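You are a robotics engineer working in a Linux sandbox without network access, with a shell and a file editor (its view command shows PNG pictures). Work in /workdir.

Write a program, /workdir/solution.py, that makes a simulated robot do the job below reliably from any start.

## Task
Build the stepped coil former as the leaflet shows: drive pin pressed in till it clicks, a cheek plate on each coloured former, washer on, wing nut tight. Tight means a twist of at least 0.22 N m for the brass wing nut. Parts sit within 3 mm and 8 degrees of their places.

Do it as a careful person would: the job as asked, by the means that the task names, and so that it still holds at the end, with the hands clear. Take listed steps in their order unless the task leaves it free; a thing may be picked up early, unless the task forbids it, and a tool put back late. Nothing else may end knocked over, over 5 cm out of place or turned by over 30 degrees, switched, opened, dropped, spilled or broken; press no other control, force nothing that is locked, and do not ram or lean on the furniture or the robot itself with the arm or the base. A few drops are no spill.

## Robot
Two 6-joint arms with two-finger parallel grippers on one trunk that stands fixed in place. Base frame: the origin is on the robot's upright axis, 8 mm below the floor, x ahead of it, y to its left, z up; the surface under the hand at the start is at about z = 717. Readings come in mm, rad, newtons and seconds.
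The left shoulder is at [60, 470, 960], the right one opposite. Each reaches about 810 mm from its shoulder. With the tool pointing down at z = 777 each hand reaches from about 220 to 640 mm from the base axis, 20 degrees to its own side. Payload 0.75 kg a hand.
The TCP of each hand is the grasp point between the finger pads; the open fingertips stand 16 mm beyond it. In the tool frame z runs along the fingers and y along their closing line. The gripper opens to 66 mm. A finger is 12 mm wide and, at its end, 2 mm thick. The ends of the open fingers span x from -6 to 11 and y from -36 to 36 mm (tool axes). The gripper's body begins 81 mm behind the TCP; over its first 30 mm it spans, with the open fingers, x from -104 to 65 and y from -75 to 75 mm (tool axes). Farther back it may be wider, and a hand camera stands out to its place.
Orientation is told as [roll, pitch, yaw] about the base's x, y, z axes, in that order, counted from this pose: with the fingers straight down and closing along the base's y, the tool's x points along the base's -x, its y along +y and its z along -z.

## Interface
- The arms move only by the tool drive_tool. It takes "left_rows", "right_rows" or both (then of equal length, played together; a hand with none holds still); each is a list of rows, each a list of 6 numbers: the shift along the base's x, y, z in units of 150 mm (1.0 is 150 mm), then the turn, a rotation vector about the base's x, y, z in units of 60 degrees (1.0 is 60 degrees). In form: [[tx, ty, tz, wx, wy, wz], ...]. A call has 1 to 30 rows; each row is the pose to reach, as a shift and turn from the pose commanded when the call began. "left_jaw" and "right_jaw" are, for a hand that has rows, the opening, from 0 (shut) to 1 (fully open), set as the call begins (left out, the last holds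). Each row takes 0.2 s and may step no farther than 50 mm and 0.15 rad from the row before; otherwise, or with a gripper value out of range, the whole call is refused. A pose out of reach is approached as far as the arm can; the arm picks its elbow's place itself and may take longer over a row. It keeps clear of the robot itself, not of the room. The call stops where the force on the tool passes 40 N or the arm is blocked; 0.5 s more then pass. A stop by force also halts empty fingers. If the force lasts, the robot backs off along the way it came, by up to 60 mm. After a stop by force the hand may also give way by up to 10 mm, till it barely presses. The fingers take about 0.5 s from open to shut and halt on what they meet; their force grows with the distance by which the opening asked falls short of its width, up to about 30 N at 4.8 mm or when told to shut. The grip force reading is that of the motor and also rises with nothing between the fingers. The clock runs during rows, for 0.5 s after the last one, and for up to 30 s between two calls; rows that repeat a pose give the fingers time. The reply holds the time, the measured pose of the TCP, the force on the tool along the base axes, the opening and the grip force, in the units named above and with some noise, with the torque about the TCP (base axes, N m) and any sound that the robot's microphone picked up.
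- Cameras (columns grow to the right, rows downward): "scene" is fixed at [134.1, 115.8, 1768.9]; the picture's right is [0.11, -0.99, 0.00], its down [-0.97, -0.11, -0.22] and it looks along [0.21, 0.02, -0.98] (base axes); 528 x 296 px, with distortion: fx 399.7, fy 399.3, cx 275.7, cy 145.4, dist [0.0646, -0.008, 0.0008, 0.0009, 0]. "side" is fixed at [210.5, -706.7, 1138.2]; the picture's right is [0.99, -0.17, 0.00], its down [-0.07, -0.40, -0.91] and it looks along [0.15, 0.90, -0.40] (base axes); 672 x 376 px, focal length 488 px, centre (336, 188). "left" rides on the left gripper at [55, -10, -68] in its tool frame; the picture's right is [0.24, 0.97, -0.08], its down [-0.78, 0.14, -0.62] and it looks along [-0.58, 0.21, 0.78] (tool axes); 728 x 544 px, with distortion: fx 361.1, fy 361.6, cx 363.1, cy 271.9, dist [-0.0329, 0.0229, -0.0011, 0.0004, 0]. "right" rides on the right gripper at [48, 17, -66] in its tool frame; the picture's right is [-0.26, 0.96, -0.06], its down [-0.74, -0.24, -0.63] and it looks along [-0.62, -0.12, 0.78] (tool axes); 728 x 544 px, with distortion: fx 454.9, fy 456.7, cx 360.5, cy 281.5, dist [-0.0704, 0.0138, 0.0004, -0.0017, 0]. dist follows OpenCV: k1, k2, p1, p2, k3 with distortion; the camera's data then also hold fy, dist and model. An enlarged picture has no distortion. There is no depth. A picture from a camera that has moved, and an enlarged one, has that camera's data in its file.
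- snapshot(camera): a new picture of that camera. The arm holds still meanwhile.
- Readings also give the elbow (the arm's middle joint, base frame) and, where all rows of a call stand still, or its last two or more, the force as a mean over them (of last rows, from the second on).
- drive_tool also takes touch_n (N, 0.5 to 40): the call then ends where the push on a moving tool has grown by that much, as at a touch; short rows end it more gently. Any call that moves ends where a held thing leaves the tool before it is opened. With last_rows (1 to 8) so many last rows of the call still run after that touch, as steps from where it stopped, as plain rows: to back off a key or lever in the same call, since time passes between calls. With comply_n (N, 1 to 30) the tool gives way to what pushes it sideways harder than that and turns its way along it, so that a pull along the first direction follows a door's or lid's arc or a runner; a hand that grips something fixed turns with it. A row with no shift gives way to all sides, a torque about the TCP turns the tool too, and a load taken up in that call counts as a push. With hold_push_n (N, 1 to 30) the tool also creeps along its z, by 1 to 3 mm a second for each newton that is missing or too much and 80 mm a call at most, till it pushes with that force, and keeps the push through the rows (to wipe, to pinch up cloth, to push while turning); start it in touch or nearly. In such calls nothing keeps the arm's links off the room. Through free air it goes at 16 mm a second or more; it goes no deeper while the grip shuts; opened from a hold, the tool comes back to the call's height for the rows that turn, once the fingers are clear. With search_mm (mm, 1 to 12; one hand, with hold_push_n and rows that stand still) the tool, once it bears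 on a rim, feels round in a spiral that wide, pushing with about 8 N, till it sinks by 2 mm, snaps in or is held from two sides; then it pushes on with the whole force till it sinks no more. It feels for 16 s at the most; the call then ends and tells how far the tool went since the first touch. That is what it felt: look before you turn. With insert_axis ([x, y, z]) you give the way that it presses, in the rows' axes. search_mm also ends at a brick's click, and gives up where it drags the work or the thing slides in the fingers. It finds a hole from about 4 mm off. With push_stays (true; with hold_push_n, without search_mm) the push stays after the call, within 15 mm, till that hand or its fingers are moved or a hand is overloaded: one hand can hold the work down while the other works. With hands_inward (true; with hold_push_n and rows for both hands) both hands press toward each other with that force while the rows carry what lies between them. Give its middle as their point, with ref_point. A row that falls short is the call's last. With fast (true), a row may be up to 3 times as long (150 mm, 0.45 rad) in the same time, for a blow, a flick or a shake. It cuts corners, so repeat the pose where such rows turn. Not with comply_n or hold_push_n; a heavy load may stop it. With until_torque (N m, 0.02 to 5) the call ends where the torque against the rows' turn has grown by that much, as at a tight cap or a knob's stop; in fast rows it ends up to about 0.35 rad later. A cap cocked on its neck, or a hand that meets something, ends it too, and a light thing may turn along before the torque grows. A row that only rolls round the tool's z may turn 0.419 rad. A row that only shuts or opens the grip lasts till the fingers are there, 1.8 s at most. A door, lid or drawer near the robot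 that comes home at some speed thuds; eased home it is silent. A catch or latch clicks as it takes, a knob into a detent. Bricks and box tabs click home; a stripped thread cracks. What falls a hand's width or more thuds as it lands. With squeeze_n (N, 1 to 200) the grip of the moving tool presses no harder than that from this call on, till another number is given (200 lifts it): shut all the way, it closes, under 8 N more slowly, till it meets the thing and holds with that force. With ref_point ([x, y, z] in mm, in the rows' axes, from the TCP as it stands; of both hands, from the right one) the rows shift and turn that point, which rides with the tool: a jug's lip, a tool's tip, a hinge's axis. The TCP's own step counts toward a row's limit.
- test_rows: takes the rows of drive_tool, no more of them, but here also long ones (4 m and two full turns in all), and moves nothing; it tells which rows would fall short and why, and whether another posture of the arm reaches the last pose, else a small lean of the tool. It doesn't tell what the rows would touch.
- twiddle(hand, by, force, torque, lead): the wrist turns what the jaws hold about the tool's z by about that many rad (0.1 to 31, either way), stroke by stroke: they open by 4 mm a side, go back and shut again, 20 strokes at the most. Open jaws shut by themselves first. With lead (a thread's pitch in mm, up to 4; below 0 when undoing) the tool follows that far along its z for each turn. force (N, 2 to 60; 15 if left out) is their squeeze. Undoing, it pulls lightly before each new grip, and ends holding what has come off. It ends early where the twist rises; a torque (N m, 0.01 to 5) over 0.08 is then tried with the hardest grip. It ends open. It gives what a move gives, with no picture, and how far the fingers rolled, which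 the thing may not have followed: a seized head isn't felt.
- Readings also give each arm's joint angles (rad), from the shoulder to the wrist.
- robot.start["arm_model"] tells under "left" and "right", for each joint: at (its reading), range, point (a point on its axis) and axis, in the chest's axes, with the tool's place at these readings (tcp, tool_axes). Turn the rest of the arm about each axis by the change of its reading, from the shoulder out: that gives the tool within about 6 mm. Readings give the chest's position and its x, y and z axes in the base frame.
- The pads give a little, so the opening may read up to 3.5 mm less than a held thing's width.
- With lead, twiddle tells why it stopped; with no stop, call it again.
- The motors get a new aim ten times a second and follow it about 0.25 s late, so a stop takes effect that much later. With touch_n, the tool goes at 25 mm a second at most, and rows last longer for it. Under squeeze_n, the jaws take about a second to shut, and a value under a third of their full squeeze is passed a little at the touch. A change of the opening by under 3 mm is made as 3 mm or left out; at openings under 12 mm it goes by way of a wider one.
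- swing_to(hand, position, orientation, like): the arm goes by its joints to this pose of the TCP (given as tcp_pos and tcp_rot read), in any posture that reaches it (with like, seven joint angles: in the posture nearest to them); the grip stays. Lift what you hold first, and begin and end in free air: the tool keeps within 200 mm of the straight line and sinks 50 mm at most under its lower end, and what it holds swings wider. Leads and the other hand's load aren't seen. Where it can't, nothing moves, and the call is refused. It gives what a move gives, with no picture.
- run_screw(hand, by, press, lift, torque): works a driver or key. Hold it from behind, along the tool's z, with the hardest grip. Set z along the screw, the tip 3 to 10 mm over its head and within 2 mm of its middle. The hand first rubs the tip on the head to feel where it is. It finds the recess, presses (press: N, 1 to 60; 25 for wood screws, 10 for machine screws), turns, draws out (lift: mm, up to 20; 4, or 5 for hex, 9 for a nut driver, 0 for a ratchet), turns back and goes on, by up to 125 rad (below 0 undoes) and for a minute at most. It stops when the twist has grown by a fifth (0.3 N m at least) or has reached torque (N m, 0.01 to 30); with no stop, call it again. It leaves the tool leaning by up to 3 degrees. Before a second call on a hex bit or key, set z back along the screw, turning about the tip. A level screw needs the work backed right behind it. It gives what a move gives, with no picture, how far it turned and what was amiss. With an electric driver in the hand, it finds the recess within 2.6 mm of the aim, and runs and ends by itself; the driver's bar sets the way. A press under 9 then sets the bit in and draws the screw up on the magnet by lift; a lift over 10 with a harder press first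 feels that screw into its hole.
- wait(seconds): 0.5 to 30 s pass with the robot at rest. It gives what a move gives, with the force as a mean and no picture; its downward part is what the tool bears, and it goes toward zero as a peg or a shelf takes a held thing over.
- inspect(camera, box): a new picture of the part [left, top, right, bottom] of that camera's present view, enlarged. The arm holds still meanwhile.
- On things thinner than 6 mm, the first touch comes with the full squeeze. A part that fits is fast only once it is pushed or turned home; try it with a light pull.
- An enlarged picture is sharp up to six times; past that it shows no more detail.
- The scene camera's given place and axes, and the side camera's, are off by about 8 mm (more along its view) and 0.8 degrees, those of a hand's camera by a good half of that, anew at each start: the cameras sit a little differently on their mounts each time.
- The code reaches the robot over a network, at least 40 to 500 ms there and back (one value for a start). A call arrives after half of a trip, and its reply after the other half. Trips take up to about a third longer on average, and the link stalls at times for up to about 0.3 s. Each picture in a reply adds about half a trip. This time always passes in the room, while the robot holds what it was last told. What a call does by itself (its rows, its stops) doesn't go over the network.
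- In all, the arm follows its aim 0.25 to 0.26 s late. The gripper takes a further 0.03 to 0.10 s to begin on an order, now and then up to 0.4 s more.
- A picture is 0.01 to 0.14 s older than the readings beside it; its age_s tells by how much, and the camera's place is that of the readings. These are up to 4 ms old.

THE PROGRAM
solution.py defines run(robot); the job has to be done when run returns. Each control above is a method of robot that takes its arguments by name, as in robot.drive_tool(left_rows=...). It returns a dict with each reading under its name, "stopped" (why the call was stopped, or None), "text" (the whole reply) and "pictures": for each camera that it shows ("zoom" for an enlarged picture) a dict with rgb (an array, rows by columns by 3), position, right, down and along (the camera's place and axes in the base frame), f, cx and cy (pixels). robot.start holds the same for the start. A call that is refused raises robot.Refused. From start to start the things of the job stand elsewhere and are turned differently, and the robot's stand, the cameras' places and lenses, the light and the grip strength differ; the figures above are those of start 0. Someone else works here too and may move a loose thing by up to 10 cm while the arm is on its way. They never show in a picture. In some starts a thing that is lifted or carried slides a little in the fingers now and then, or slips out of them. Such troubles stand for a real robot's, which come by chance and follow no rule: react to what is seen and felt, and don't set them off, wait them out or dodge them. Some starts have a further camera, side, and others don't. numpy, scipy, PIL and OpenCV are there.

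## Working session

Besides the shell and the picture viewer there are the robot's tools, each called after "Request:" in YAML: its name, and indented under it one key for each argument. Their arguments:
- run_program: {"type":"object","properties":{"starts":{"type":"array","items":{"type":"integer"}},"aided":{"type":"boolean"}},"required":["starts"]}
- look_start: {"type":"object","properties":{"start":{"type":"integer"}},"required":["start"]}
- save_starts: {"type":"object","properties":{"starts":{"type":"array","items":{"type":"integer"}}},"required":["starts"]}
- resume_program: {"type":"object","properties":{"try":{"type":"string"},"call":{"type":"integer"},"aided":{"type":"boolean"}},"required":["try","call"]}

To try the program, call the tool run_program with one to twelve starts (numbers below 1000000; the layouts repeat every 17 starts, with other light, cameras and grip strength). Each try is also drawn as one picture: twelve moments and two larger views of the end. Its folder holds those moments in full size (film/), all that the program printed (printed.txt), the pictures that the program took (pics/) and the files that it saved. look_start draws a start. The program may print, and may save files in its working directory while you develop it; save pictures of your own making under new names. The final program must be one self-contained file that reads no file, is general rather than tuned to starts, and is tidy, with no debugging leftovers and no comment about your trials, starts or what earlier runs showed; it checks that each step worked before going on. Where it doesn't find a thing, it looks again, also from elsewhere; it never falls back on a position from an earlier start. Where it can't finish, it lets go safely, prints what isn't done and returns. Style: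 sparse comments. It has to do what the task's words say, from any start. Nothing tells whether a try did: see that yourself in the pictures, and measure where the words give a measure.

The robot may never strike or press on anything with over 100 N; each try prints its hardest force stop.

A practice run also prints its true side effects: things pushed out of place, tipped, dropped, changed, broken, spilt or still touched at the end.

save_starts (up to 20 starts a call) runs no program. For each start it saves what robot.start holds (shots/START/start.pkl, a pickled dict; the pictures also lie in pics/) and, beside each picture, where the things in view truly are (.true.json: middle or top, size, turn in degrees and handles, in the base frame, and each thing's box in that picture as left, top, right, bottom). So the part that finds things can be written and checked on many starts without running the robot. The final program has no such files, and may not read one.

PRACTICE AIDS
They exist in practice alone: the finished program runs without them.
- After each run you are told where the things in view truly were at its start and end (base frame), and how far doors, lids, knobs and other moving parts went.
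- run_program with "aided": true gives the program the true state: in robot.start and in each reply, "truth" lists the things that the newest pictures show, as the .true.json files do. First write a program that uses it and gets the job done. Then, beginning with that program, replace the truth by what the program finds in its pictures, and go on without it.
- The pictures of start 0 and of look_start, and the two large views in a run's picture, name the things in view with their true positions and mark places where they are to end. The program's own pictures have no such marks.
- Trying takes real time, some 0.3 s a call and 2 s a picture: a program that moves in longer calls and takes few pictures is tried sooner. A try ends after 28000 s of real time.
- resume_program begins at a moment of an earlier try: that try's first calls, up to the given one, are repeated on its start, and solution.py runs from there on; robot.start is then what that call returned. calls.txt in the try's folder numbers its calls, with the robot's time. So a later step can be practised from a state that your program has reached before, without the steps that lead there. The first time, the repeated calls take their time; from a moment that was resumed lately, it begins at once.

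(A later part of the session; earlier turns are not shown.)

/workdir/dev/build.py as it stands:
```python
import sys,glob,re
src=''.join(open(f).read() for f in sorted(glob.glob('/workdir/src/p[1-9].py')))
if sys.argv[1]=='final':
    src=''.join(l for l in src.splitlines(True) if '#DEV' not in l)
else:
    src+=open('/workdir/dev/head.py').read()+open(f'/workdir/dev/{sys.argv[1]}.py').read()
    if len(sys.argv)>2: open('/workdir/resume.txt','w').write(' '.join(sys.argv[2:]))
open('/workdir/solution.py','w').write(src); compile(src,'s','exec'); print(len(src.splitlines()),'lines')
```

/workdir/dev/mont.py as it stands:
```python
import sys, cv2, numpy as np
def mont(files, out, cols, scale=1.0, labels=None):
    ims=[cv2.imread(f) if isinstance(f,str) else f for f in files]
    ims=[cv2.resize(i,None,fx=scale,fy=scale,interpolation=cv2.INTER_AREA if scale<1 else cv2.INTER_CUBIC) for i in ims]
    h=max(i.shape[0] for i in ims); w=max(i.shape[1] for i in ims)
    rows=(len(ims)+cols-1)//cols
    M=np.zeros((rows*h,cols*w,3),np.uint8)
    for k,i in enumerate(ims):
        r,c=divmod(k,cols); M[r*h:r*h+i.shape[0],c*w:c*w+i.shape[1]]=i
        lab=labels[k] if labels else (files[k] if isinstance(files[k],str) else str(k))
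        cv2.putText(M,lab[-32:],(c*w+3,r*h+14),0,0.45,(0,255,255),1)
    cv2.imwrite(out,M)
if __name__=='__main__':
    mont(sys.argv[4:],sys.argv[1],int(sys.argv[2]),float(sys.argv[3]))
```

```bash
cd /workdir && cat src/p5.py
```

```text
# ---------------------------------------------------------------- handling

Plan = namedtuple('Plan', 'cost arm spin grip width opening')
# Nominal width between the fingers, depth of the fingertips under the top, depth of the contact.
GRIPS = {**{kind: (SIZES[kind][1], 9.5, 5) for kind in FORMERS}, 'cheek': (56, 9, 2), 'washer': (30, 7, 1.5),
         'nut': (20, 11, 10), 'wings': (49.4, 6, -2.9), 'lying nut': (48.8, 8.5, 1), 'pin': (6, 14, 7),
         'lying pin': (6, 14.4, 8), 'mandrel': (10, 18, 9)}
TILTS = [0, 0.25, -0.25, 0.5, -0.5]
STEEP = 0.66
COMFORT = 552


def hand_clearance(T, width, opening, obstacles):
    """Distance of obstacles from the hand at T while its fingers close from opening to width."""
    x, y, z = carry(inv(T), obstacles).T
    y, height = np.abs(y), TIP - z
    finger = [np.maximum(-1.6 - 0.347 * height - x, x - 8.44 - 0.202 * height),
              np.maximum(width / 2 - y, y - opening / 2 - 1.68 - 0.435 * height), -height]
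    camera = [np.abs(x - 50) - 25, y - 40, 65 - height]
    rails = [np.abs(x) - 45, y - 75, 97 - height]
    bracket = [np.abs(x + 20) - 85, y - 35, 97 - height]
    gaps = np.array([finger, camera, rails, bracket])
    return np.min(norm(np.maximum(gaps, 0), axis=1) + np.minimum(gaps.max(1), 0))


def hover(T, height):
    """The hand's pose over T; where it leans so that its camera would look too far, it also draws back."""
    back = max(height - 26, 0) * np.clip(-2 * T[2, 0], 0, 1)
    return shift(z=height - 0.9 * back) @ T @ shift(z=-back)


class Handler(Bench):
    """Picks things up and carries them."""

    def obstacles(self, but):
        points = [[0, 0, 0]]
        for thing in self.things:
            if thing.known and thing is not but and all(thing is not arm.load for arm in self.arms):
                own = self.shape(thing.form).lines[:, :3]
                if thing.form in ('pin', 'mandrel'):
                    tall = own[own[:, 2] > (-60 if thing.kind == 'pin' else 20)]
                    own = np.vstack([own] + [tall + [x, y, 6] for x, y in product((-9, 9), repeat=2)])
                points.append(carry(thing.pose, own))
        return np.vstack(points)

    def floor(self, T):
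        """The height of the board or table under a place."""
        return self.table + any(board.distance(T) < 0 for board in self.boards) * BOARD * self.scale

    def grip(self, kind, tilt=0.0, slide=0.0, room=np.inf):
        """The hand's pose in the frame of a thing that it holds across its y, or of the nut held by its wings."""
        _, depth, contact = np.array(GRIPS[kind]) * self.scale
        beyond = (min(depth, room) - contact - 6 * abs(np.sin(tilt))) / np.cos(tilt)
        top = self.seat('mandrel')[2, 3] if kind == 'mandrel' else 0
        across = turn(z=PI / 2 * (kind == 'wings'))
        return shift(slide, 0, top - contact) @ across @ turn(y=tilt) @ DOWNWARD @ shift(-PAD_X, 0, beyond - TIP)

    def spins(self, kind):
        if kind == 'lying pin':
            return [np.eye(4), shift(z=-94 * self.scale) @ turn(PI)]
        count = 16 if kind in ('pin', 'washer', 'mandrel') else 2
        return [turn(z=2 * PI * k / count) for k in range(count)]

    def near_post(self, T, width):
        """The price of how close the hand at T comes to the post."""
        axis = carry(self.mandrel.pose, np.outer(np.linspace(0, POST_TOP * self.scale - 3, 40), UP))
        return max(7.5 - hand_clearance(T, width, width + 3, axis), 0) ** 2 / 2

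    def strain(self, arm, T, rise):
        return max(arm.strain(T), arm.strain(shift(z=max(rise, 0)) @ T))

    def best_spin(self, arm, kind, grip):
        """The turn of a held thing on the mandrel that suits the arm best, with its strain."""
        seat, choices = self.mandrel.pose @ self.seat(kind) @ shift(z=4 * (kind == 'pin')), []
        rise = 45 if kind == 'pin' else POST_TOP * self.scale + 35 - self.seat(kind)[2, 3]
        for spin in self.spins('washer' if kind == 'nut' else kind):
            T = seat @ spin @ grip
            cost = self.strain(arm, T, rise) + self.near_post(T, GRIPS[kind][0] - 1)
            choices.append((cost + (kind == 'pin' and spin[0, 0] > 0), spin))
        return min(choices, key=lambda choice: choice[0])

    def plans(self, thing, onward, hold=None):
        """Ways to take a thing; onward(arm, grip) prices what is to follow."""
        kind, hold, obstacles, plans = thing.kind, hold or thing.form, self.obstacles(thing), []
        width = GRIPS[hold][0] * self.scale
        room = max(thing.pose[2, 3] - self.floor(thing.pose), SIZES.get(thing.form, SIZES[kind])[3] * self.scale) + 1
        tall = kind in ('pin', 'mandrel')
        tilts = [1.07] if hold == 'lying pin' else TILTS + ([0.63, -0.63, 0.78, -0.78] if tall else [STEEP])
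        idle = [arm for arm in self.arms if not arm.load]
        for arm, tilt, slide in product(idle, tilts, (0, 10, -10) if kind in FORMERS else (0,)):
            grip = self.grip(hold, tilt, slide, room)
            price = 4 * abs(tilt) + 2 * (tilt == STEEP) + abs(slide) / 12 + onward(arm, grip)
            for spin in self.spins(hold) if price < np.inf else ():
                T = thing.grip_frame() @ spin @ grip
                cost = price + arm.strain(T)
                if cost < np.inf:
                    cost = max(cost, price + self.strain(arm, hover(T, 70), self.cruise(arm) - T[2, 3] - 65))
                for spare in (14, 10, 7) if cost < np.inf else ():
                    opening = min(width + spare, OPEN)
                    crowding = max(3.5 - hand_clearance(T, width, opening, obstacles), 0)
                    plans.append(Plan(cost + crowding / 2 + 5 / spare, arm, spin, grip, width, opening))
        return plans

    def choose(self, thing, plans, margin=10):
        """The best plan that keeps the arm that far from the robot's body."""
        refused = []
        for plan in sorted(plans, key=lambda plan: plan.cost):
            T = thing.grip_frame() @ plan.spin @ plan.grip
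            if plan.cost < 14 and not any(arm is plan.arm and np.allclose(T, other) for arm, other in refused):
                self.make_way(plan.arm, T)
                if plan.arm.clear_of_robot(plan.arm.joints(T), margin):
                    note('plan', thing.form, plan.cost, plan.arm.side, 'tilt', -np.arcsin(plan.grip[0, 2]), plan.opening, len(refused), margin)  #DEV
                    return plan
                refused.append((plan.arm, T))
        return None

    def refresh(self, thing, pics, least=0.55):
        """Updates the pose of a thing that the pictures should show about where it was."""
        model, slack = self.shape(thing.form), (3, 3, 1.5, *[0.002 if lean(thing.pose) < 0.03 else 0.03] * 2, 0.1)
        f = fit(pics, model, thing.pose, slack, 2.5)
        if f.quality < 0.8:
            f = max(f, fit(pics, model, thing.pose, slack, 7), key=lambda f: f.quality)
        note('refresh', thing.kind, f.quality, f.shown, gap6(f.pose, thing.pose) * [1, 1, 1, 57, 57, 57])  #DEV
        show(f'{thing.kind} {f.quality:.2f}', pics[-1], [(model, f.pose)])  #DEV
        if f.quality < least:
            raise Trouble(f'the {NAMES[thing.kind]} is not where it was')
        thing.pose = f.pose

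    def grasp(self, thing, plan):
        def above(height):
            return hover(thing.grip_frame() @ plan.spin @ plan.grip, height)

        arm, kind, pics = plan.arm, thing.kind, []
        self.go(arm, above(70), opening=OPEN)
        for height in (70, 26):
            arm.settle(above(height), 4, 1)
            pics.append(self.look(arm))
            self.refresh(thing, pics, 0.45 if kind == 'pin' else 0.55)
        arm.jaws(plan.opening)
        arm.settle(above(18 if kind in ('pin', 'nut') else 15), 1.0, 3)
        arm.move(above(0), 6)
        note('at grip', gap6(arm.pose(), above(0))[:3])  #DEV
        arm.settle(above(0), 1.2, 2)
        arm.jaws(0, squeeze_n=8 if kind == 'nut' else 200)
        note('width', arm.width, plan.width)  #DEV
        if abs(arm.width + 1 - plan.width) > 2:
            arm.press(shift(z=0.5) @ arm.pose(), 0)
            arm.jaws(0)
        if abs(arm.width + 1 - plan.width) > 3:
            raise Trouble(f'the fingers did not get the {NAMES[kind]}')

    def take(self, thing, plan):
        self.grasp(thing, plan)
        arm, thing.form, thing.pose = plan.arm, thing.kind, thing.pose @ plan.spin
        arm.load, arm.held = thing, inv(arm.pose()) @ thing.pose
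        arm.held[1, 3] = 0
        arm.move(shift(z=35) @ arm.pose(), 12)
        too_near = BODY_FRONT + 15 + SIZES[thing.kind][0] / 2 - thing.pose[0, 3]
        if too_near > 0:
            arm.move(shift(too_near) @ arm.pose(), 12)

    def check_load(self, arm, more=()):
        """Measures how the load sits in the fingers, but for the pin's reach, which only touch tells."""
        pic, kind = self.look(arm), arm.load.kind
        hand, best = arm.pose(pic.q), None
        if kind == 'pin':
            slack, enough = (1.5, 0.5, 0.05, 0.02, 0.05, 0.01), 0.9 if more else 0.8
            slides = product((0, 2.5, -2.5, 5, -5), [0], np.radians(range(-28, 29, 2)))
        else:
            slack, enough = (3, 1, 3, 0.02, 0.1, 0.05), 0.9
            slides = product((0, 4, -4, 9, -9), (0, 4, -4), np.radians([0, 8, -8, 17, -17, 28, -28]))
        for x, z, tilt in sorted(slides, key=lambda slide: norm(np.array(slide) / [4, 4, 0.17])):
            guess = hand @ shift(PAD_X + x, 0, TIP - 4 + z) @ turn(y=tilt) @ shift(-PAD_X, 0, 4 - TIP) @ arm.held
            f = fit([pic, *more], self.shape(kind), guess, slack, 2.5)
            if best is None or f.quality > best.quality + 0.04:
                best = f
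            if best.quality > enough:
                break
        note('held', kind, best.quality, best.shown, log6(inv(hand @ arm.held) @ best.pose) * [1, 1, 1, 57, 57, 57], 'w', arm.width)  #DEV
        for p in (pic, *more): show(f'held {best.quality:.2f}', p, [(self.shape(kind), best.pose)])  #DEV
        if best.quality < 0.45:
            raise Trouble(f'the {NAMES[kind]} sits askew in the fingers')
        along = (inv(best.pose) @ hand @ arm.held)[2, 3] if kind == 'pin' else 0
        arm.held = inv(hand) @ best.pose @ shift(z=along)
        return self.cover_load(pic)

    def let_go(self, arm, rise):
        arm.jaws(arm.width + (8 if arm.unload().kind == 'pin' else 14))
        arm.move(shift(z=rise) @ arm.pose(), 10)

    def clutter(self, but):
        """Points of the other things and of the boards' edges."""
        return np.vstack([self.obstacles(but)[::3]] + [board.rim() for board in self.boards])

    def over_table(self, T, margin):
        """Whether a place lies that far behind the line of the boards' near corners."""
        corners = [min(board.rim(), key=lambda p: p[0]) for board in self.boards]
        xs, ys, _ = np.transpose(sorted(corners, key=lambda p: p[1]))
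        return T[0, 3] > np.interp(T[1, 3], ys, xs) + margin

    def free_place(self, arm, takers):
        """A level resting pose for the load, clear of all else and as handy as can be for the takers."""
        length, width, r, height = np.array(SIZES[arm.load.kind]) * self.scale
        clutter, here, places = self.clutter(arm.load), arm.pose(), []
        for x, y in product(range(245, 480, 12), range(-300, 420, 12)):
            spot = shift(x, y, self.floor(shift(x, y)) + height)
            cost = sum(max(a.distance(spot) - COMFORT, 0) for a in takers) / 20 + apart(spot, here) / 1000
            if cost > 6 or self.boards[1].distance(spot) < 0 or not self.over_table(spot, 40):
                continue
            for yaw in np.arange(12) * PI / 6:
                T = spot @ turn(z=yaw)
                room = outside(carry(inv(T), clutter), length, width + 14, r).min()
                if room > 3:
                    places.append((cost + max(14 - room, 0) / 4 + max(270 - x, 0) / 60 + max(340 - x, 0) / 400, T))
        obstacles = self.obstacles(arm.load)
        for _, T in sorted(places, key=lambda place: place[0]):
            hand = T @ inv(arm.held)
            if (self.strain(arm, hand, self.cruise(arm) - hand[2, 3]) < 2.5
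                    and hand_clearance(hand, arm.width, arm.width + 14, obstacles) > 0
                    and all(a is arm or self.in_reach(a, arm.load.kind, T) for a in takers)
                    and arm.clear_of_robot(arm.joints(hand))):
                note('place', _, at(T), heading(T))  #DEV
                return T
        raise Trouble(f'there is no room to set the {NAMES[arm.load.kind]} down')

    def in_reach(self, arm, kind, T):
        grips = (spin @ self.grip(kind, tilt) for tilt in (0, -0.25, -0.5) for spin in self.spins(kind))
        return any(self.strain(arm, T @ grip, 150) < 1.5 for grip in grips)

    def put_down(self, arm, takers, sweep=0.0):
        """Sets the load down in a free place, coming in from sweep along the load's y."""
        place = self.free_place(arm, takers)
        self.go(arm, place @ shift(0, sweep, 25) @ inv(arm.held))
        if not sweep:
            with suppress(Trouble):
                self.check_load(arm)
        arm.settle(arm.pulled_in(place @ shift(0, sweep, 9) @ inv(arm.held)), 1, 2)
        arm.move(arm.pulled_in(place @ shift(z=-1.5) @ inv(arm.held)), 3, pressing=True)
        note('put', gap6(arm.pose() @ arm.held, place)[:3], arm.force, arm.width)  #DEV
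        if sweep: show('put', self.look(arm), [(self.shape('nut'), arm.pose() @ arm.held)])  #DEV
        self.let_go(arm, 30)

    def outlook(self, arm, aim, pic):
        """A pose beside aim from which the camera sees the mandrel past the load."""
        model, choices = self.shape('mandrel'), []
        mouth = self.scale * np.array([0, 0, POST_TOP] if self.stack else [PIN_X, 0, 0])
        key = Shape(model.lines[norm(model.lines[:, :3] - mouth, axis=1) < 6], model.solids)
        for distance, angle in product((0.1, 20, 35, 50, 65, 80), np.arange(12) * PI / 6):
            T = shift(distance * np.cos(angle), distance * np.sin(angle)) @ aim
            C = inv(T @ arm.mount) @ self.mandrel.pose
            seen = visible(pic, model, C)[1] + 0.5 * visible(pic, key, C)[1]
            cost = distance / 150 - seen + self.strain(arm, T, self.cruise(arm) - T[2, 3]) / 10
            way = np.linspace(at(T @ arm.held), at(aim @ arm.held), 30) - at(self.mandrel.pose)
            choices.append((cost + 9 * (not self.stack and norm(way[:, :2], axis=1).min() < 15), T))
        return min(choices, key=lambda choice: choice[0])[1]
```

```bash
cd /workdir && cat src/p6.py; cat dev/head.py dev/full.py; cat dev/q.py
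```

```text
# ---------------------------------------------------------------- the job

STEPS = ('pin', *(kind for former in FORMERS for kind in (former, 'cheek')), 'washer', 'nut')
TIGHT = 0.4


class Course:
    """The upright line along which a held thing goes home; heights count from where it enters."""

    def __init__(self, job, arm):
        kind, self.arm, self.mandrel = arm.load.kind, arm, job.mandrel
        cost, spin = job.best_spin(arm, kind, inv(arm.held))
        if cost > 8:
            raise Trouble(f'the {NAMES[kind]} cannot be set in place as it is held')
        entry = (SIZES[kind][3] + (kind != 'pin') * POST_TOP) * job.scale
        home = job.seat(kind)[2, 3] - entry
        self.entry = shift(z=-home) @ job.seat(kind) @ spin
        self.foot, self.aside = -SIZES[kind][3] * job.scale * UP, np.zeros(3)
        overhang = self.foot[2] - carry(inv(arm.held), finger_corners(arm.width, 1, 0))[:, 2].min()
        self.end = home + (kind != 'cheek') * max(overhang, 0)

    def hand(self, height, x=0.0, y=0.0, yaw=0.0):
        return self.mandrel.pose @ self.entry @ shift(*self.aside + [x, y, height]) @ turn(z=yaw) @ inv(self.arm.held)

    def where(self):
        return carry(inv(self.mandrel.pose @ self.entry) @ self.arm.pose() @ self.arm.held, self.foot) - self.foot

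    def height(self):
        return self.where()[2]

    def entered(self, least):
        depth = -self.height()
        return depth > least and norm(self.where()[:2]) < min(depth, 4)

    def press(self, force, then=()):
        self.arm.press(self.hand(self.height()), force, then)

    def stir(self, radius, sway=0.0):
        """Rubs the load round in small circles under a light push."""
        circles = [(radius * np.cos(0.9 * k), radius * np.sin(0.9 * k), sway * np.sin(k * PI / 10)) for k in range(20)]
        self.press(4, [self.hand(self.height(), *aside) for aside in circles + [()]])


class Job(Handler):
    @property
    def main(self):
        """The arm on the cheek plates' side, which has to reach the mandrel with ease."""
        return min(self.arms, key=lambda arm: arm.distance(self.boards[1].pose))

    def build(self):
        for thing in self.things:
            if not thing.known and thing.kind in NAMES:
                with suppress(Missing):
                    self.find(thing)
        for kind in STEPS[len(self.stack):]:
            thing = min(self.every(kind), key=lambda t: (not t.known, apart(t.pose, self.mandrel.pose)))
            self.persist(thing)
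            self.things.remove(thing)
            self.stack += (kind,)
            checkpoint(self, kind)  #DEV

    def persist(self, thing, tries=10):
        for attempt in range(tries):
            try:
                if attempt:
                    self.recover(thing, regrip=attempt % 2 == 0)
                for sought in (self.mandrel, thing):
                    if not sought.known:
                        self.find(sought)
                if attempt or not self.stack:
                    self.draw_near()
                return self.install(thing)
            except Trouble as trouble:
                note('TROUBLE', trouble)  #DEV
                if attempt == tries - 1 or isinstance(trouble, Missing):
                    raise

    def holder(self):
        return next((arm for arm in self.arms if arm.load), None)

    def rise(self, arm):
        rise = self.cruise(arm) - arm.pose()[2, 3]
        if not arm.load and rise > 8:
            arm.jaws(arm.width + 14)
        while rise > 8 and arm.joints(shift(z=rise) @ arm.pose()) is None:
            rise -= 10
        if rise > 8:
            arm.move(shift(z=rise) @ arm.pose(), 8)

    def recover(self, thing, regrip):
        """Backs away and finds out anew where things are."""
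        for arm in self.arms:
            self.rise(arm)
        arm, self.mandrel.known = self.holder(), False
        thing.known = bool(arm)
        self.find(self.mandrel)
        if arm and regrip and thing.kind != 'pin':
            self.put_down(arm, [arm, self.main])

    def install(self, thing):
        if not self.holder() and not self.started(thing):
            self.fetch(thing)
        if self.holder():
            self.set_in_place(self.holder())
        if thing.kind == 'pin':
            self.press_pin(self.nearest())
            self.straighten_pin(self.nearest())
        elif thing.kind == 'nut':
            self.turn_nut(self.nearest(), thing)

    def nearest(self):
        return min(self.arms, key=lambda arm: arm.distance(self.mandrel.pose))

    def started(self, thing):
        """Whether a plate lies in its place, or the pin or nut has begun to go into its own."""
        T = inv(self.mandrel.pose @ self.seat(thing.kind)) @ thing.pose
        aside, above = {'pin': (9, 11), 'nut': (2.5, 12)}.get(thing.kind, (2.8, 2))
        return norm(T[:2, 3]) < aside and -3 < T[2, 3] < above and lean(T) < 0.15

    def better_place(self):
        """The shift that brings the mandrel to where the arms can work on it, if it stands too far."""
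        mandrel, second = self.mandrel, self.other(self.main)
        need = max([60] + [np.inf if second.load else self.main.distance(pin.pose) - COMFORT for pin in self.every('pin')])

        def excess(T):
            return max(self.main.distance(T) - COMFORT, 0) + 0.8 * np.clip(second.distance(T) - COMFORT, 0, need)

        def room(T):
            return outside(carry(inv(T), clutter), *np.array(SIZES['mandrel'][:3]) * self.scale).min()

        if excess(mandrel.pose) < 15 or len(self.stack) > 5:
            return None
        clutter, moves = self.clutter(mandrel), [(excess(mandrel.pose) - 15, None)]
        least = min(room(mandrel.pose) - 2, 6)
        for angle in np.arange(48) * PI / 24:
            for distance in range(10, 280, 10):
                move = shift(distance * np.cos(angle), distance * np.sin(angle))
                T = move @ mandrel.pose
                if room(T) < least or T[0, 3] < 290 or not self.over_table(T, 65):
                    break
                moves.append((excess(T) + distance / 12 + max(15 - room(T), 0) / 2, move))
        return min(moves, key=lambda item: item[0])[1]

    def draw_near(self):
        """Slides the mandrel by its post to a better place."""
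        def cost(plan):
            across_pin = bool(self.stack) * abs(plan.spin[1, 0])
            return plan.cost + plan.arm.strain(move @ mandrel.pose @ plan.spin @ plan.grip) + 3 * across_pin

        mandrel = self.mandrel
        for _ in range(3):
            move = self.better_place()
            plans = [] if move is None else self.plans(mandrel, lambda _, grip: self.near_post(mandrel.pose @ grip, 20))
            plan = self.choose(mandrel, [plan._replace(cost=cost(plan)) for plan in plans])
            if plan is None:
                return
            note('DRAG', at(move))  #DEV
            riders = {pin: inv(mandrel.pose) @ pin.pose for pin in self.every('pin') if self.started(pin)}
            self.drag(plan, at(move))
            for pin, T in riders.items():
                pin.pose = mandrel.pose @ T

    def drag(self, plan, way):
        """Pulls the mandrel along, leading it by as much as the soft arm trails."""
        arm, mandrel = plan.arm, self.mandrel
        self.grasp(mandrel, plan)
        start, lag = arm.pose(), np.zeros(3)
        for part in [*np.linspace(0, 1, int(norm(way) / 15) + 2)[1:], 1, 1]:
            aim = shift(*part * way + lag) @ start
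            reply = arm.move(aim, 5, pressing=True)
            note('drag', gap6(arm.pose(), start)[:3], lag, arm.force, arm.width)  #DEV
            if reply['stopped'] or arm.width < 3 or apart(arm.pose(), shift(*way) @ start) < 4:
                break
            lag = (at(aim) - at(arm.pose())) * [1, 1, 0]
            lag = unit(lag) * min(norm(lag), 45)
        arm.press(arm.pose(), 0)
        mandrel.pose, mandrel.known = shift(*gap6(arm.pose(), start)[:2]) @ mandrel.pose, False
        self.rise(arm)
        self.find(mandrel)

    def stand_up(self, nut):
        """Takes a lying nut by its wing tips, tilts it, and drags its rim on the table till it stands."""
        def tilts(plan):
            """The hand's tilt that would set the nut upright, and as much of it as the table allows."""
            x, _, z = (inv(nut.grip_frame() @ plan.spin @ plan.grip) @ nut.pose @ ON_SIDE)[:3, 2]
            return np.arctan2(x, -z), np.clip(np.arctan2(x, -z), -0.55, 0.72)

        plans = [plan._replace(cost=plan.cost - 3 * lean(plan.grip) + 5 * min(np.ptp(tilts(plan)), 1.5))
                 for plan in self.plans(nut, lambda *_: 0)]
        plan = self.choose(nut, plans) or self.choose(nut, plans, 0)
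        if plan is None:
            raise Trouble('the wing nut cannot be reached')
        note('STAND', np.array(tilts(plan)))  #DEV
        arm, tilt = plan.arm, tilts(plan)[1]
        self.take(nut, plan)
        arm.held = inv(self.grip('wings', tilt))
        self.put_down(arm, [arm], -36 * np.sign(tilt))
        self.find(nut)
        if nut.form != 'nut':
            raise Trouble('the wing nut lies on its side')

    def fetch(self, thing, margin=10):
        """Takes a thing; where that is easier, it is first moved to a handier place."""
        def onward(arm, grip):
            cost = self.best_spin(arm, thing.kind, grip)[0]
            return cost if cost < 6.5 else np.inf

        def detour(arm, _):
            return rest + (4 if arm is nearest else 1.5)

        if thing.form == 'lying nut':
            self.stand_up(thing)
        nearest, plan = self.nearest(), self.choose(thing, self.plans(thing, onward), margin)
        if thing.kind != 'pin' and (plan is None or plan.cost > 2.2):
            rest = min(onward(nearest, self.grip(thing.kind, tilt)) + 4 * abs(tilt) for tilt in TILTS)
            plans = self.plans(thing, detour)
            if plan is None and thing.kind == 'nut':
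                plans += self.plans(thing, detour, 'wings')
            passing = self.choose(thing, [p for p in plans if plan is None or p.cost < plan.cost], margin)
            if passing:
                self.take(thing, passing)
                self.put_down(passing.arm, [passing.arm, nearest])
                plan = self.choose(thing, self.plans(thing, onward), margin)
        if plan:
            self.take(thing, plan)
        elif margin:
            self.fetch(thing, 0)
        else:
            raise Trouble(f'the {NAMES[thing.kind]} cannot be reached')

    def witness(self, arm):
        """The other hand's picture of the pin's hole, across this hand's view and placed by the mandrel in it."""
        def bearing(T):
            return unit(at(inv(mandrel @ self.seat('pin')) @ T) * [1, 1, 0])

        other, mandrel = self.other(arm), self.mandrel.pose
        views = [self.viewpoint(other, at(mandrel), roll, 440, tilts=[-0.5]) for roll in np.linspace(-0.8, 0.8, 9)]
        views = [T for T in views if T is not None and bearing(T)[0] > -0.85
                 and min(apart(T, arm.pose() @ shift(z=z)) for z in (0, -100)) > 230]
        if not views:
            return []
        view = min(views, key=lambda T: abs(bearing(T) @ bearing(arm.pose() @ arm.mount)))
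        if norm(at(other.pose()) - at(view)) > 30:
            other.travel(view, self.cruise(other), opening=OPEN)
        pic = other.look(carry(mandrel, [10, 0, 35]))
        for hand in self.arms:
            hand.cover_fingers(pic)
        f = fit([pic], self.shape('mandrel'), mandrel, (5, 5, 5, 0.005, 0.005, 0.01), 5)
        note('witness', f.quality, f.shown, gap6(f.pose, mandrel) * [1, 1, 1, 57, 57, 57], bearing(view) @ bearing(arm.pose() @ arm.mount))  #DEV
        pic.cam = mandrel @ inv(f.pose) @ pic.cam
        return [pic] if f.quality > 0.55 else []

    def engage(self, arm):
        """Gets the pin's tip into its hole, or the post into the held thing."""
        kind, pic = arm.load.kind, self.check_load(arm)
        course = Course(self, arm)
        self.go(arm, self.outlook(arm, course.hand(60 if kind == 'pin' else 15), pic))
        self.refresh(self.mandrel, [self.check_load(arm)])
        gap, push, least = {'pin': (3, 4, 5.5), 'nut': (2.5, 4.5, 1.2)}.get(kind, (2.5, 8, 4))
        if kind == 'pin':
            arm.move(course.hand(30), 15)
        for attempt in range(9):
            course.aside = (attempt > 2) * np.array([np.cos(2.5 * attempt), np.sin(2.5 * attempt), 0])
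            arm.move(course.hand(8), 5 if attempt else 15)
            self.check_load(arm, self.witness(arm) if kind == 'pin' else ())
            arm.settle(course.hand(gap), 0.6, 5, carry(arm.held, course.foot))
            before = course.where()  #DEV
            arm.move(course.hand(-push), 2, pressing=True)
            if kind == 'nut':
                self.check_load(arm)
            elif not course.entered(least):
                note('RUB', kind, attempt, course.where(), arm.force)  #DEV
                course.stir(1.6)
            for force in (5, 7, 9) if kind == 'pin' else ():
                if force == 5 or course.height() < -1.5:
                    course.press(force)
                    note('   push', force, course.where())  #DEV
            note('TRY', kind, attempt, before, course.where(), arm.force)  #DEV
            if course.entered(least):
                course.aside = np.zeros(3)
                return course
            if kind == 'pin':
                arm.held = arm.held @ shift(z=-max(course.height() + 0.5, 0))
        raise Trouble(f'the {NAMES[kind]} does not go into place')

    def set_in_place(self, arm):
        thing, course = arm.load, self.engage(arm)
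        if thing.kind not in ('pin', 'nut'):
            self.lower(arm, course)
        for force in {'pin': (0,), 'nut': (2, 0)}.get(thing.kind, (4, 0)):
            course.press(force)
        note('home', thing.kind, course.where(), course.end)  #DEV
        self.let_go(arm, 28 - course.height())
        if thing.kind not in ('pin', 'nut'):
            thing.pose = facing_like(self.mandrel.pose @ self.seat(thing.kind), thing.pose)
            self.refresh(thing, [self.look(arm)], 0.42)
            if not self.started(thing):
                raise Trouble(f'the {NAMES[thing.kind]} does not lie in its place')

    def lower(self, arm, course):
        """Slides a plate down the post; where it catches, stirs it or lifts it and aims anew."""
        goal, catches = course.height(), 0
        while course.height() > course.end + 3:
            goal = max(min(goal, course.height()) - 14, course.end - 2)
            arm.move(course.hand(goal), 3, pressing=True)
            note('   down', goal, course.where(), arm.force)  #DEV
            if course.height() < max(goal + 4.5, course.end + 3):
                continue
            goal, catches = course.height(), catches + 1
            if catches > 5:
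                raise Trouble(f'the {NAMES[arm.load.kind]} is stuck on the post')
            if catches % 2:
                course.stir(1.2, 0.03 + 0.02 * catches)
            else:
                arm.move(course.hand(goal + 7), 3, pressing=True)
                self.check_load(arm)
                arm.settle(course.hand(goal + 3), 0.5, 3, carry(arm.held, course.foot))
            note('STIR', catches, course.where(), arm.force)  #DEV

    def over_pin(self, arm):
        """A function that gives the upright hand's pose with its fingertips at a point by the pin."""
        def hand(point, spin):
            return self.mandrel.pose @ shift(*point) @ spin @ DOWNWARD @ shift(-2.5, 0, -TIP)

        seat = at(self.seat('pin'))
        best = min(self.spins('cheek'), key=lambda spin: self.strain(arm, hand(seat, spin), 50) + spin[0, 0] / 4)
        return lambda point: hand(point, best)

    def pin_top(self, arm):
        """Where the top of the pin is in the mandrel's frame, as seen from two sides or more."""
        over, pics = self.mandrel.pose @ shift(PIN_X * self.scale, 0, 130), []
        views = sorted((over @ turn(z=yaw) @ shift(8) @ DOWNWARD for yaw in (0.9, 2.35, -2.35, -0.9)), key=arm.strain)
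        self.make_way(arm, over)
        for pair in (views[:2], [T for T in views[2:] if arm.strain(T) < np.inf]):
            for T in pair:
                arm.travel(T, T[2, 3], opening=OPEN)
                pics.append(self.look(arm))
            self.refresh(self.mandrel, pics)
            f = self.pin_in_hole(pics)
            note('pin top', f.quality, f.shown, at(inv(self.mandrel.pose) @ f.pose) - at(self.seat('pin')))  #DEV
            if f.quality > 0.78:
                break
        for pic in pics: show('pin top', pic, [(self.shape('pin'), f.pose)])  #DEV
        if f.quality < 0.6:
            raise Trouble('the drive pin does not stand in its hole')
        return at(inv(self.mandrel.pose) @ f.pose)

    def press_pin(self, arm):
        """Presses on the pin with the shut fingertips, harder and harder until it clicks."""
        if self.clicked():
            return
        top, seat = self.pin_top(arm), at(self.seat('pin'))
        hand = self.over_pin(arm)
        arm.move(hand(top + 25 * UP), opening=0, squeeze_n=200)
        arm.settle(hand(top + 2 * UP))
        arm.press(hand(top), 3)
        for force in (4, 6, 10, 14, 18, 22, 26, 30, 34):
            proud = (arm.pose() - hand(seat))[2, 3]
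            note('press', force, gap6(arm.pose(), hand(seat))[:3], arm.force)  #DEV
            if self.clicked() or proud < -4 or arm.press(hand(seat + proud * UP), force)['stopped']:
                break
        arm.press(arm.pose(), 0)
        arm.move(hand(seat + 30 * UP), 8)
        if not self.clicked():
            raise Trouble('the drive pin has not clicked')

    def straighten_pin(self, arm):
        seat, hand = at(self.seat('pin')), self.over_pin(arm)
        for attempt in range(6):
            top = self.pin_top(arm)
            if norm(top[:2] - seat[:2]) < 0.7 + 0.1 * attempt:
                return
            arm.move(hand(top + 25 * UP), opening=18)
            arm.settle(hand(top + 4 * UP), 1, 3)
            arm.move(hand(top - 8 * UP), 3)
            arm.jaws(0, squeeze_n=200)
            arm.settle(hand(seat - 8 * UP), 0.5, 5)
            note('straight', gap6(arm.pose(), hand(seat))[:3], arm.width)  #DEV
            arm.jaws(18)
            arm.move(shift(z=35) @ arm.pose(), 6)

    def see_nut(self, arm, nut):
        """Updates the pose of the nut on the post; returns its height over the washer."""
        pic, seat = self.look(arm), self.seat('nut')
        rest = copy(pic)
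        rest.clear = pic.clear.copy()
        rest.cover(carry(inv(pic.cam) @ nut.pose, np.vstack([ring(16, z)[:, :3] for z in (5, -14)])))
        self.refresh(self.mandrel, [rest])
        guess = self.mandrel.pose @ shift(z=(inv(self.mandrel.pose) @ nut.pose)[2, 3])
        f = max((fit([pic], self.shape('nut'), guess @ turn(z=k * PI / 16), (0.3, 0.3, 1.5, 0.02, 0.02, 0.2), 2)
                 for k in range(16)), key=lambda f: f.quality)
        note('NUT', f.quality, at(inv(self.mandrel.pose @ seat) @ f.pose), lean(f.pose) * 57, heading(inv(self.mandrel.pose) @ f.pose))  #DEV
        show('nut', pic, [(self.shape('nut'), f.pose)])  #DEV
        nut.pose = f.pose
        if f.quality < 0.5 or not self.started(nut):
            raise Trouble('the wing nut does not sit on the post')
        return (inv(self.mandrel.pose @ seat) @ f.pose)[2, 3]

    def turn_nut(self, arm, nut):
        """Pushes the wings round with the half open fingers, stroke by stroke."""
        def hand(yaw, offset=0.0, rise=0.0):
            place = shift(*at(self.mandrel.pose)[:2], nut.pose[2, 3] - 5 + rise)
            return place @ turn(z=yaw) @ DOWNWARD @ shift(-offset, 0, -TIP)

        def yaw_at(wrist):
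            return heading(arm.pose() @ DOWNWARD) + arm.wrist() - wrist

        def risen():
            """The twists felt so far, less the wrist's own friction."""
            return np.array(twists) - np.percentile(twists, 35)

        def tight():
            return len(twists) > 3 and (risen()[-1] > TIGHT or min(risen()[-3:]) > 0.7 * TIGHT)

        twists = []
        self.go(arm, min((hand(k * PI / 4, rise=22) for k in range(8)), key=arm.strain), opening=OPEN, squeeze_n=200)
        for _ in range(30):
            loose = self.see_nut(arm, nut) > 1.9
            start = (yaw_at(-2.7) - heading(nut.pose)) % PI - 2.7
            arm.settle(hand(yaw_at(arm.wrist()), rise=2), 2.5, 3)
            arm.roll(start)
            arm.settle(hand(yaw_at(start), 0 if loose else PAD_X), 0.8, 4)
            arm.jaws(28 * self.scale)
            if loose:
                arm.roll(min(start + 4.3, 2.75), until_torque=0.3)
                note('stroke', start, arm.wrist(), arm.twist, gap6(arm.pose(), hand(0))[:3], arm.width)  #DEV
            while not loose and arm.wrist() < 2.5 and not tight():
                step = 0.12 if twists and max(risen()) > 0.11 else 0.25
                if arm.move(hand(yaw_at(arm.wrist() + step), PAD_X), pressing=True)['stopped']:
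                    raise Trouble('the fingers caught on the wing nut')
                twists.append(arm.twist)
                note('   twist', arm.wrist(), arm.twist, gap6(arm.pose(), hand(yaw_at(arm.wrist()), PAD_X))[:3], arm.width, arm.force)  #DEV
            arm.roll(arm.wrist() - 0.15)
            arm.jaws(OPEN)
            if tight():
                note('TIGHT', risen()[-5:])  #DEV
                if self.see_nut(arm, nut) > 1.2:
                    raise Trouble('the wing nut binds above the washer')
                return
        raise Trouble('the wing nut does not get tight')

    def withdraw(self):
        """Sets down whatever is still held and takes both hands away."""
        for arm in sorted(self.arms, key=lambda arm: arm.pose()[2, 3]):
            with suppress(Trouble):
                self.rise(arm)
                if arm.load:
                    self.put_down(arm, [arm])
            with suppress(Trouble):
                self.park(arm)


def run(robot):
    job = Job(robot)
    try:
        job.survey()
        job.build()
    except Trouble as trouble:
        print(f'Stopped: {trouble}. Not done:', ', '.join(NAMES[kind] for kind in STEPS[len(job.stack):]))
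    finally:
        job.withdraw()


import pickle, os, sys, time, traceback
np.set_printoptions(precision=2, suppress=True, linewidth=220)
LOG = []; NCALL = [0]; NOTES = open('notes.txt', 'w'); CLOCK = [0]
def note(*a):
    print(NCALL[0], *[round(float(x), 3) if isinstance(x, (float, np.floating)) else x for x in a], file=NOTES, flush=True)
def log(tag, **k):
    if 'reply' in k: k['reply'] = {a: b for a, b in k['reply'].items() if a not in ('pictures', 'truth')}
    LOG.append(dict(tag=tag, call=NCALL[0], **k))
def show(tag, pic, items):
    im = pic.rgb[..., ::-1].astype(np.uint8).copy()
    for M, T in items:
        C = inv(pic.cam) @ T; L, _ = visible(pic, M, C)
        if len(L):
            for u in project(pic, L, C)[1]: cv2.circle(im, tuple(int(v) for v in np.round(u * 16)), 18, (255, 0, 255), -1, cv2.LINE_AA, 4)
    LOG.append(dict(tag='show', name=tag, call=NCALL[0], jpg=cv2.imencode('.jpg', im, [1, 80])[1], cam=pic.cam, clear=cv2.imencode('.png', pic.clear)[1], poses=[T for _, T in items]))
class Spy:
    def __init__(self, robot): self._r = robot; self.start = robot.start; self.Refused = robot.Refused
    def __getattr__(self, name):
        f = getattr(self._r, name)
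        def call(**k):
            NCALL[0] += 1; r = f(**k); CLOCK[0] = r.get('clock', CLOCK[0])
            if r.get('stopped'): note('STOPPED', r['stopped'])
            for key in r:
                if 'sound' in key or 'hear' in key: note('SOUND', r[key])
            return r
        return call
def checkpoint(job, tag):
    def flat(a): return {k: v for k, v in a.__dict__.items() if k not in ('robot', 'load', 'arms', 'things', 'mandrel', 'sample', 'boards', 'lens')}
    idx = lambda t: job.things.index(t) if t in job.things else None
    st = dict(job=flat(job), arms=[flat(a) for a in job.arms], things=[t.__dict__ for t in job.things], loads=[idx(a.load) for a in job.arms], call=NCALL[0], clock=CLOCK[0], tag=tag, boards=[tuple(b) for b in job.boards], lens=[dict(a.lens.__dict__, rgb=None, light=None) if tag == 'survey' else None for a in job.arms])
    LOG.append(dict(tag='state', st=pickle.dumps(st), call=NCALL[0])); note('CHECKPOINT', tag, 't', CLOCK[0], 'cpu', time.process_time())
def restore(robot, cls):
    run_, call = open('/workdir/resume.txt').read().split()
    st = pickle.loads([e for e in pickle.load(open(f'/workdir/runs/{run_}/log.pkl', 'rb')) if e['tag'] == 'state' and e['call'] == int(call)][-1]['st'])
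    job = cls.__new__(cls); job.__dict__.update(st['job']); job.robot = robot; NCALL[0] = st['call']
    job.things = [Thing.__new__(Thing) for _ in st['things']]; job.arms = [Arm.__new__(Arm) for _ in st['arms']]
    for t, d in zip(job.things, st['things']): t.form = d['kind']; t.__dict__.update(d)
    for a, d, k in zip(job.arms, st['arms'], st['loads']): a.moves_here = 0; a.heard = ''; a.__dict__.update(d); a.robot = robot; a.load = None if k is None else job.things[k]; q = a.q; a.read(robot.start); a.lead = a.lead + q - a.q
    job.boards = [Board(*b) for b in st['boards']]
    for a, d in zip(job.arms, pickle.loads([e for e in pickle.load(open(f'/workdir/runs/{run_}/log.pkl', 'rb')) if e['tag'] == 'state'][0]['st'])['lens']): a.lens = Picture.__new__(Picture); a.lens.__dict__.update(d)
    return job
def run(robot):
    robot = Spy(robot)
    try:
        main(restore(robot, Job) if robot.start.get('clock', 1) > 0 else Job(robot))
    except Exception:
        note(traceback.format_exc()); print(traceback.format_exc()[-600:])
    finally:
        note('END t', CLOCK[0], 'cpu', time.process_time()); pickle.dump(LOG, open('log.pkl', 'wb'))
def main(j):
    try:
        if not j.things: j.survey(); checkpoint(j, 'survey')
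        j.build(); note('DONE'); print('DONE')
    finally: j.withdraw()
import sys,glob,re,numpy as np,collections
D=collections.defaultdict(list); T=collections.defaultdict(list); G=collections.defaultdict(list)
for f in sorted(sum((glob.glob(f'/workdir/runs/{p}*/notes.txt') for p in sys.argv[1:]),[])):
    last=''
    for l in open(f):
        w=l.replace('[',' ').replace(']',' ').split()
        if len(w)<3: continue
        if w[1] in('refresh','held'): D[w[1]+' '+('former' if w[2] in('white','blue','green','yellow','red') else w[2])+(' seated' if last=='home' else '')].append(float(w[3]))
        if w[1] in('witness','NUT'): D[w[1]].append(float(w[2]))
        if w[1:3]==['pin','top']: D['pin top'].append(float(w[3]))
        if w[1]=='TRY': T[w[2] if w[2] in('pin','nut','washer','cheek') else 'former'].append(int(w[3]))
        if w[1]=='plan': kind=w[2]
        if w[1]=='STIR': T['stir'].append(0 if kind!='washer' else 1)
        if w[1:3]==['at','grip']: G[kind if kind in('pin','nut','washer','cheek') else 'former'].append([float(x) for x in w[3:6]])
        if w[1]!='settle': last=w[1]
for k in sorted(D): v=np.sort(D[k]); print(k,len(v),'low',v[:5].round(2),'med',np.median(v).round(2))
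print({k:np.bincount(v).tolist() for k,v in T.items()}); print({k:np.abs(v).max(0).tolist() for k,v in G.items()})
```

```bash
cd /workdir && python3 dev/build.py full && timeout 560 python3 dev/dry.py 5 2>&1 | tail -5
```

```text
1890 lines
DONE
5 [566] [1032.599999999999]
```

```bash
cd /workdir/dev && cat sh.py && grep -nE "^(9[12345][0-9]) " ../runs/043_start69/notes.txt | cut -c1-170 | head -50; python3 sh.py 043_start69 915-952 "nut"
```

```text
import sys,pickle,cv2,re
from mont import mont
L=[e for e in pickle.load(open(f'/workdir/runs/{sys.argv[1]}/log.pkl','rb')) if e['tag']=='show']
a,b=map(int,sys.argv[2].split('-')); pat=sys.argv[3] if len(sys.argv)>3 else ''
L=[e for e in L if a<=e['call']<=b and re.search(pat,e['name'])]; print(len(L)); L=L[:20]
cols=1 if len(L)<2 else 2 if len(L)<5 else 3 if len(L)<10 else 4 if len(L)<13 else 5
mont([cv2.imdecode(e['jpg'],1) for e in L],'/workdir/v/m1.png',cols,min(1,1400/728/cols),[f"{e['call']} {e['name']}" for e in L])
185:920 spot lying nut [ 300.22 -220.85  724.6 ] [0.76, 0.76, 0.76, 0.76, 0.75, 0.75]
186:920 FOUND lying nut [ 300.22 -220.85  724.6 ] 0.27 0.762
187:921 plan lying nut 3.399 right tilt -0.5 59.208 0 10
188:921 STAND [1.16 0.72]
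189:923    settle [ 0.54 -0.65 -0.53]
190:924 refresh nut 0.517 1.0 [-0.19  0.57  1.28  2.24 -0.16 -1.12]
191:924 TROUBLE the wing nut is not where it was
192:932 spot lying nut [ 300.64 -220.88  724.53] [0.83, 0.83, 0.83, 0.83, 0.83, 0.82]
193:932 FOUND lying nut [ 300.64 -220.88  724.53] 0.27 0.833
194:933 plan lying nut 3.403 right tilt -0.5 59.208 0 10
195:933 STAND [1.16 0.72]
196:936    settle [-1.02  0.47 -1.05]
197:937 refresh nut 0.475 1.0 [-1.5   0.37  0.54  1.78 -1.34  0.9 ]
198:937 TROUBLE the wing nut is not where it was
199:945 spot lying nut [ 300.73 -220.76  724.71] [0.85, 0.85, 0.85, 0.84, 0.83, 0.83]
200:945 FOUND lying nut [ 300.73 -220.76  724.71] 0.27 0.851
201:946 plan lying nut 3.4 right tilt -0.5 59.208 0 10
202:946 STAND [1.16 0.72]
203:949    settle [-1.54 -0.5  -0.68]
204:950 refresh nut 0.525 1.0 [-1.68  0.39  0.05  2.96 -0.27 -0.57]
205:950 TROUBLE the wing nut is not where it was
206:958 spot lying nut [ 300.23 -221.07  727.27] [0.84, 0.83, 0.83, 0.83, 0.82, 0.81]
207:958 FOUND lying nut [ 300.23 -221.07  727.27] 0.332 0.837
208:959 plan lying nut 3.411 right tilt -0.5 59.208 0 10
209:959 STAND [1.16 0.72]
6
```

```bash
cd /workdir && ls runs | tail -5 && wc -l solution.py && tail -8 solution.py && ls -la v/m1.png
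```

```text
039_start69
040_start69
041_start69
042_start69
043_start69
1890 solution.py
        note(traceback.format_exc()); print(traceback.format_exc()[-600:])
    finally:
        note('END t', CLOCK[0], 'cpu', time.process_time()); pickle.dump(LOG, open('log.pkl', 'wb'))
def main(j):
    try:
        if not j.things: j.survey(); checkpoint(j, 'survey')
        j.build(); note('DONE'); print('DONE')
    finally: j.withdraw()
-rw-r--r-- 1 agent agent 1362748 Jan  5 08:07 v/m1.png
```

View /workdir/v/m1.png

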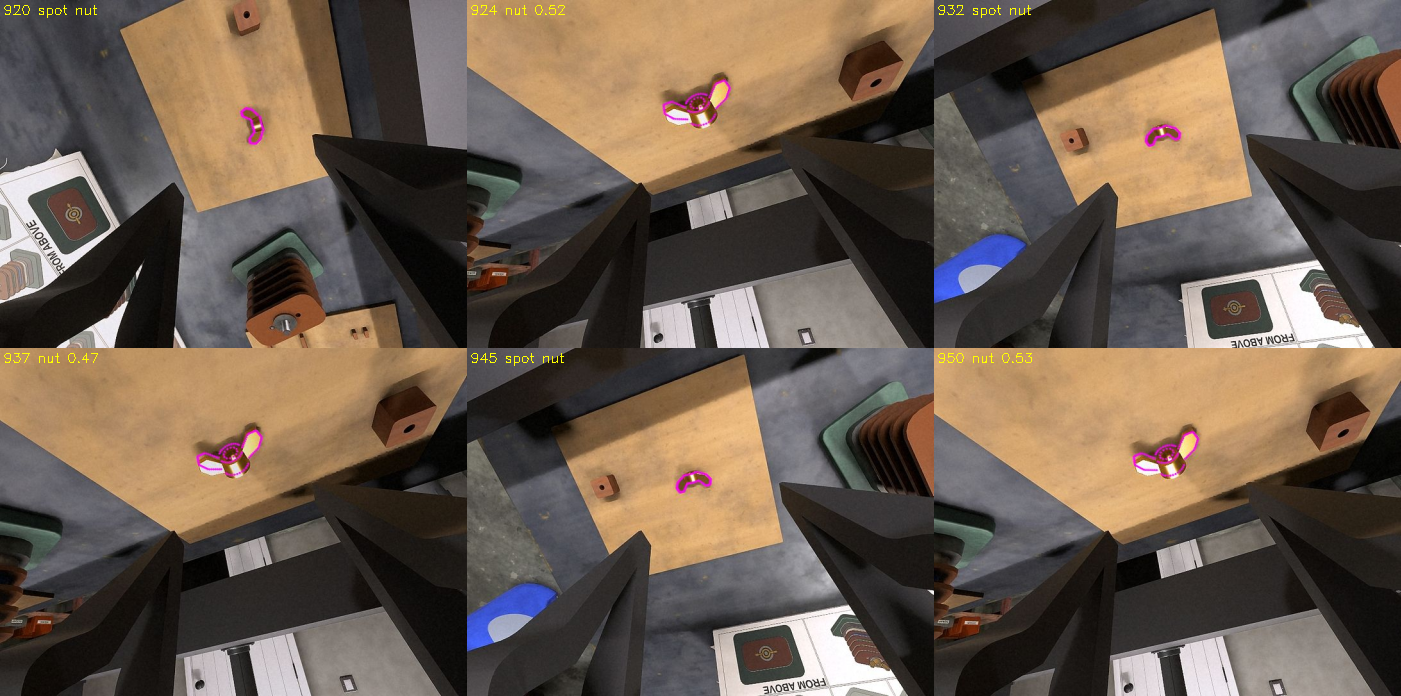

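```bash
cd /workdir/dev && cat lib.py ed.py; ls ../runs/043_start69 | head; ls ../runs/043_start69/pics | tail -5; sed -n 1,30p w14.py
```

```text
import sys,pickle,glob,time,os
for f in sorted(glob.glob('/workdir/src/p[1-9].py')): exec(compile(open(f).read(),f,'exec'))
from mont import mont
np.set_printoptions(precision=2,suppress=True,linewidth=200)
def draw(pic,items,im=None):
    im=pic.rgb[...,::-1].astype(np.uint8).copy() if im is None else im
    e=cv2.morphologyEx(pic.clear,cv2.MORPH_GRADIENT,np.ones((2,2)))>0; im[e]=(255,255,0)
    for M,T in items:
        C=inv(pic.cam)@T; L,_=visible(pic,M,C)
        if len(L):
          for u in project(pic,L,C)[1]: cv2.circle(im,tuple(int(v) for v in np.round(u*16)),20,(255,0,255),-1,cv2.LINE_AA,4)
    return im
KIND={'mandrel':'mandrel','brown':'cheek','wide':'washer','drive':'pin','brass':'nut',**{k:k for k in FORMERS}}
def truth(tr,s=0.96):
    out=[]
    for t in tr:
        k=KIND.get(t['name'].split()[0])
        if k:
            z=t['foot_top_z'][0]+SIZES[k][3]*s if k in('mandrel','nut') else t['centre'][2]+SIZES[k][3]*s/2
            out.append((k,shift(*t['centre'][:2],z)@turn(z=np.radians(t['yaw'])),t.get('tilt')))
    return out
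def tscale(tr):
    v=[t['size'][0]/130 for t in tr if t['name'].startswith('mandrel')]+[t['size'][0]/100 for t in tr if t['name'].startswith('brown')][:1]+[t['size'][0]/SIZES[t['name'].split()[0]][0] for t in tr if t['name'].endswith('former')]
    return float(np.mean(v))
def note(*a): print(*a)
def log(*a,**k): pass
def show(*a): pass
import json
def runpics(run):
    """(entry, Picture) for the shown pictures of a run, matched by content."""
    E=[e for e in pickle.load(open(f'/workdir/runs/{run}/log.pkl','rb')) if e['tag']=='show']
    fs=sorted(glob.glob(f'/workdir/runs/{run}/pics/*zoom.png')); th=np.array([cv2.resize(cv2.imread(f),(48,36),interpolation=cv2.INTER_AREA) for f in fs],float); out=[]
    for e in E:
        t=cv2.resize(cv2.imdecode(e['jpg'],1),(48,36),interpolation=cv2.INTER_AREA); f=fs[np.argmin(np.median(np.abs(th-t),(1,2,3))+0.1*np.abs(th-t).mean((1,2,3)))]
        d=json.load(open(f[:-3]+'json')); d['rgb']=cv2.imread(f)[...,::-1]; p=Picture(d); p.cam=e['cam']; p.file=f
        if 'clear' in e: p.clear=cv2.imdecode(e['clear'],0)
        out.append((e,p))
    return out
class Fake:
    def __init__(s,k): s.start=pickle.load(open(f'/workdir/shots/{k}/start.pkl','rb'))
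    def test_rows(s,**k): return {'text':''}
def jobat(run,tag=None):
    S=[pickle.loads(e['st']) for e in pickle.load(open(f'/workdir/runs/{run}/log.pkl','rb')) if e['tag']=='state']
    st=[s for s in S if tag in(None,s['tag'])][0]; j=Job(Fake(int(run.split('start')[1])%17)); j.__dict__.update(st['job'])
    j.things=[Thing(d['kind'],d['pose'],d.get('known',True)) for d in st['things']]
    for a,d in zip(j.arms,st['arms']): a.__dict__.update(d)
    j.make_way=lambda *a:None; j.boards=[Board(*b) for b in st.get('boards',[])]
    return j
def sub(f,a,b):
    f='/workdir/src/'+f+'.py'; s=open(f).read(); assert s.count(a)==1,(f,a,s.count(a)); open(f,'w').write(s.replace(a,b))
def cut(f,a,b,new):
    """replace from marker a up to (not including) marker b (None: to the end)"""
    f='/workdir/src/'+f+'.py'; s=open(f).read(); assert s.count(a)==1,(f,a,s.count(a)); i=s.index(a); k=len(s) if b is None else s.index(b,i+1); open(f,'w').write(s[:i]+new+s[k:])
calls.txt
film
film.png
log.pkl
notes.txt
pics
printed.txt
solution.py
992_zoom.png
994_zoom.json
994_zoom.png
996_zoom.json
996_zoom.png
from lib import *
def allpics(j,run,a,b):
    out=[]
    for f in sorted(glob.glob(f'/workdir/runs/{run}/pics/*zoom.json'),key=lambda f:int(os.path.basename(f).split('_')[0])):
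        n=int(os.path.basename(f).split('_')[0])
        if a<=n<=b:
            d=json.load(open(f)); d['rgb']=cv2.imread(f[:-4]+'png')[...,::-1]; p=Picture(d)
            arm=j.arms[abs(p.f-json.load(open(min(glob.glob(f'/workdir/runs/{run}/pics/*zoom.json'),key=lambda f:int(os.path.basename(f).split('_')[0]))))['f'])>.01]; T=p.cam@inv(arm.given_mount)
            q=arm.joints(T); q=arm.solve(T,q if q is not None else arm.q)[0]; p.arm,p.q,p.n=arm,q,n; p.cam=arm.pose(q)@arm.mount; arm.width=66; arm.cover_fingers(p); out.append(p)
    return out
if __name__=='__main__':
  for run in ['036_start2','036_start47','036_start48','036_start35','036_start49','035_start43','035_start44','035_start45','035_start46','035_start38']:
    j=jobat(run); print(run,at(j.mandrel.pose).round(),end=' ')
    for arm in j.arms:
        print(arm.side,[round(float(j.best_spin(arm,'pin',j.grip('pin',t,0,12))[0]),1) for t in (.95,1.07,-.95,-1.07)],end=' ')
    print(j.every('block')[0].known, round(apart(j.every('block')[0].pose,j.every('pin')[0].pose),1))
```

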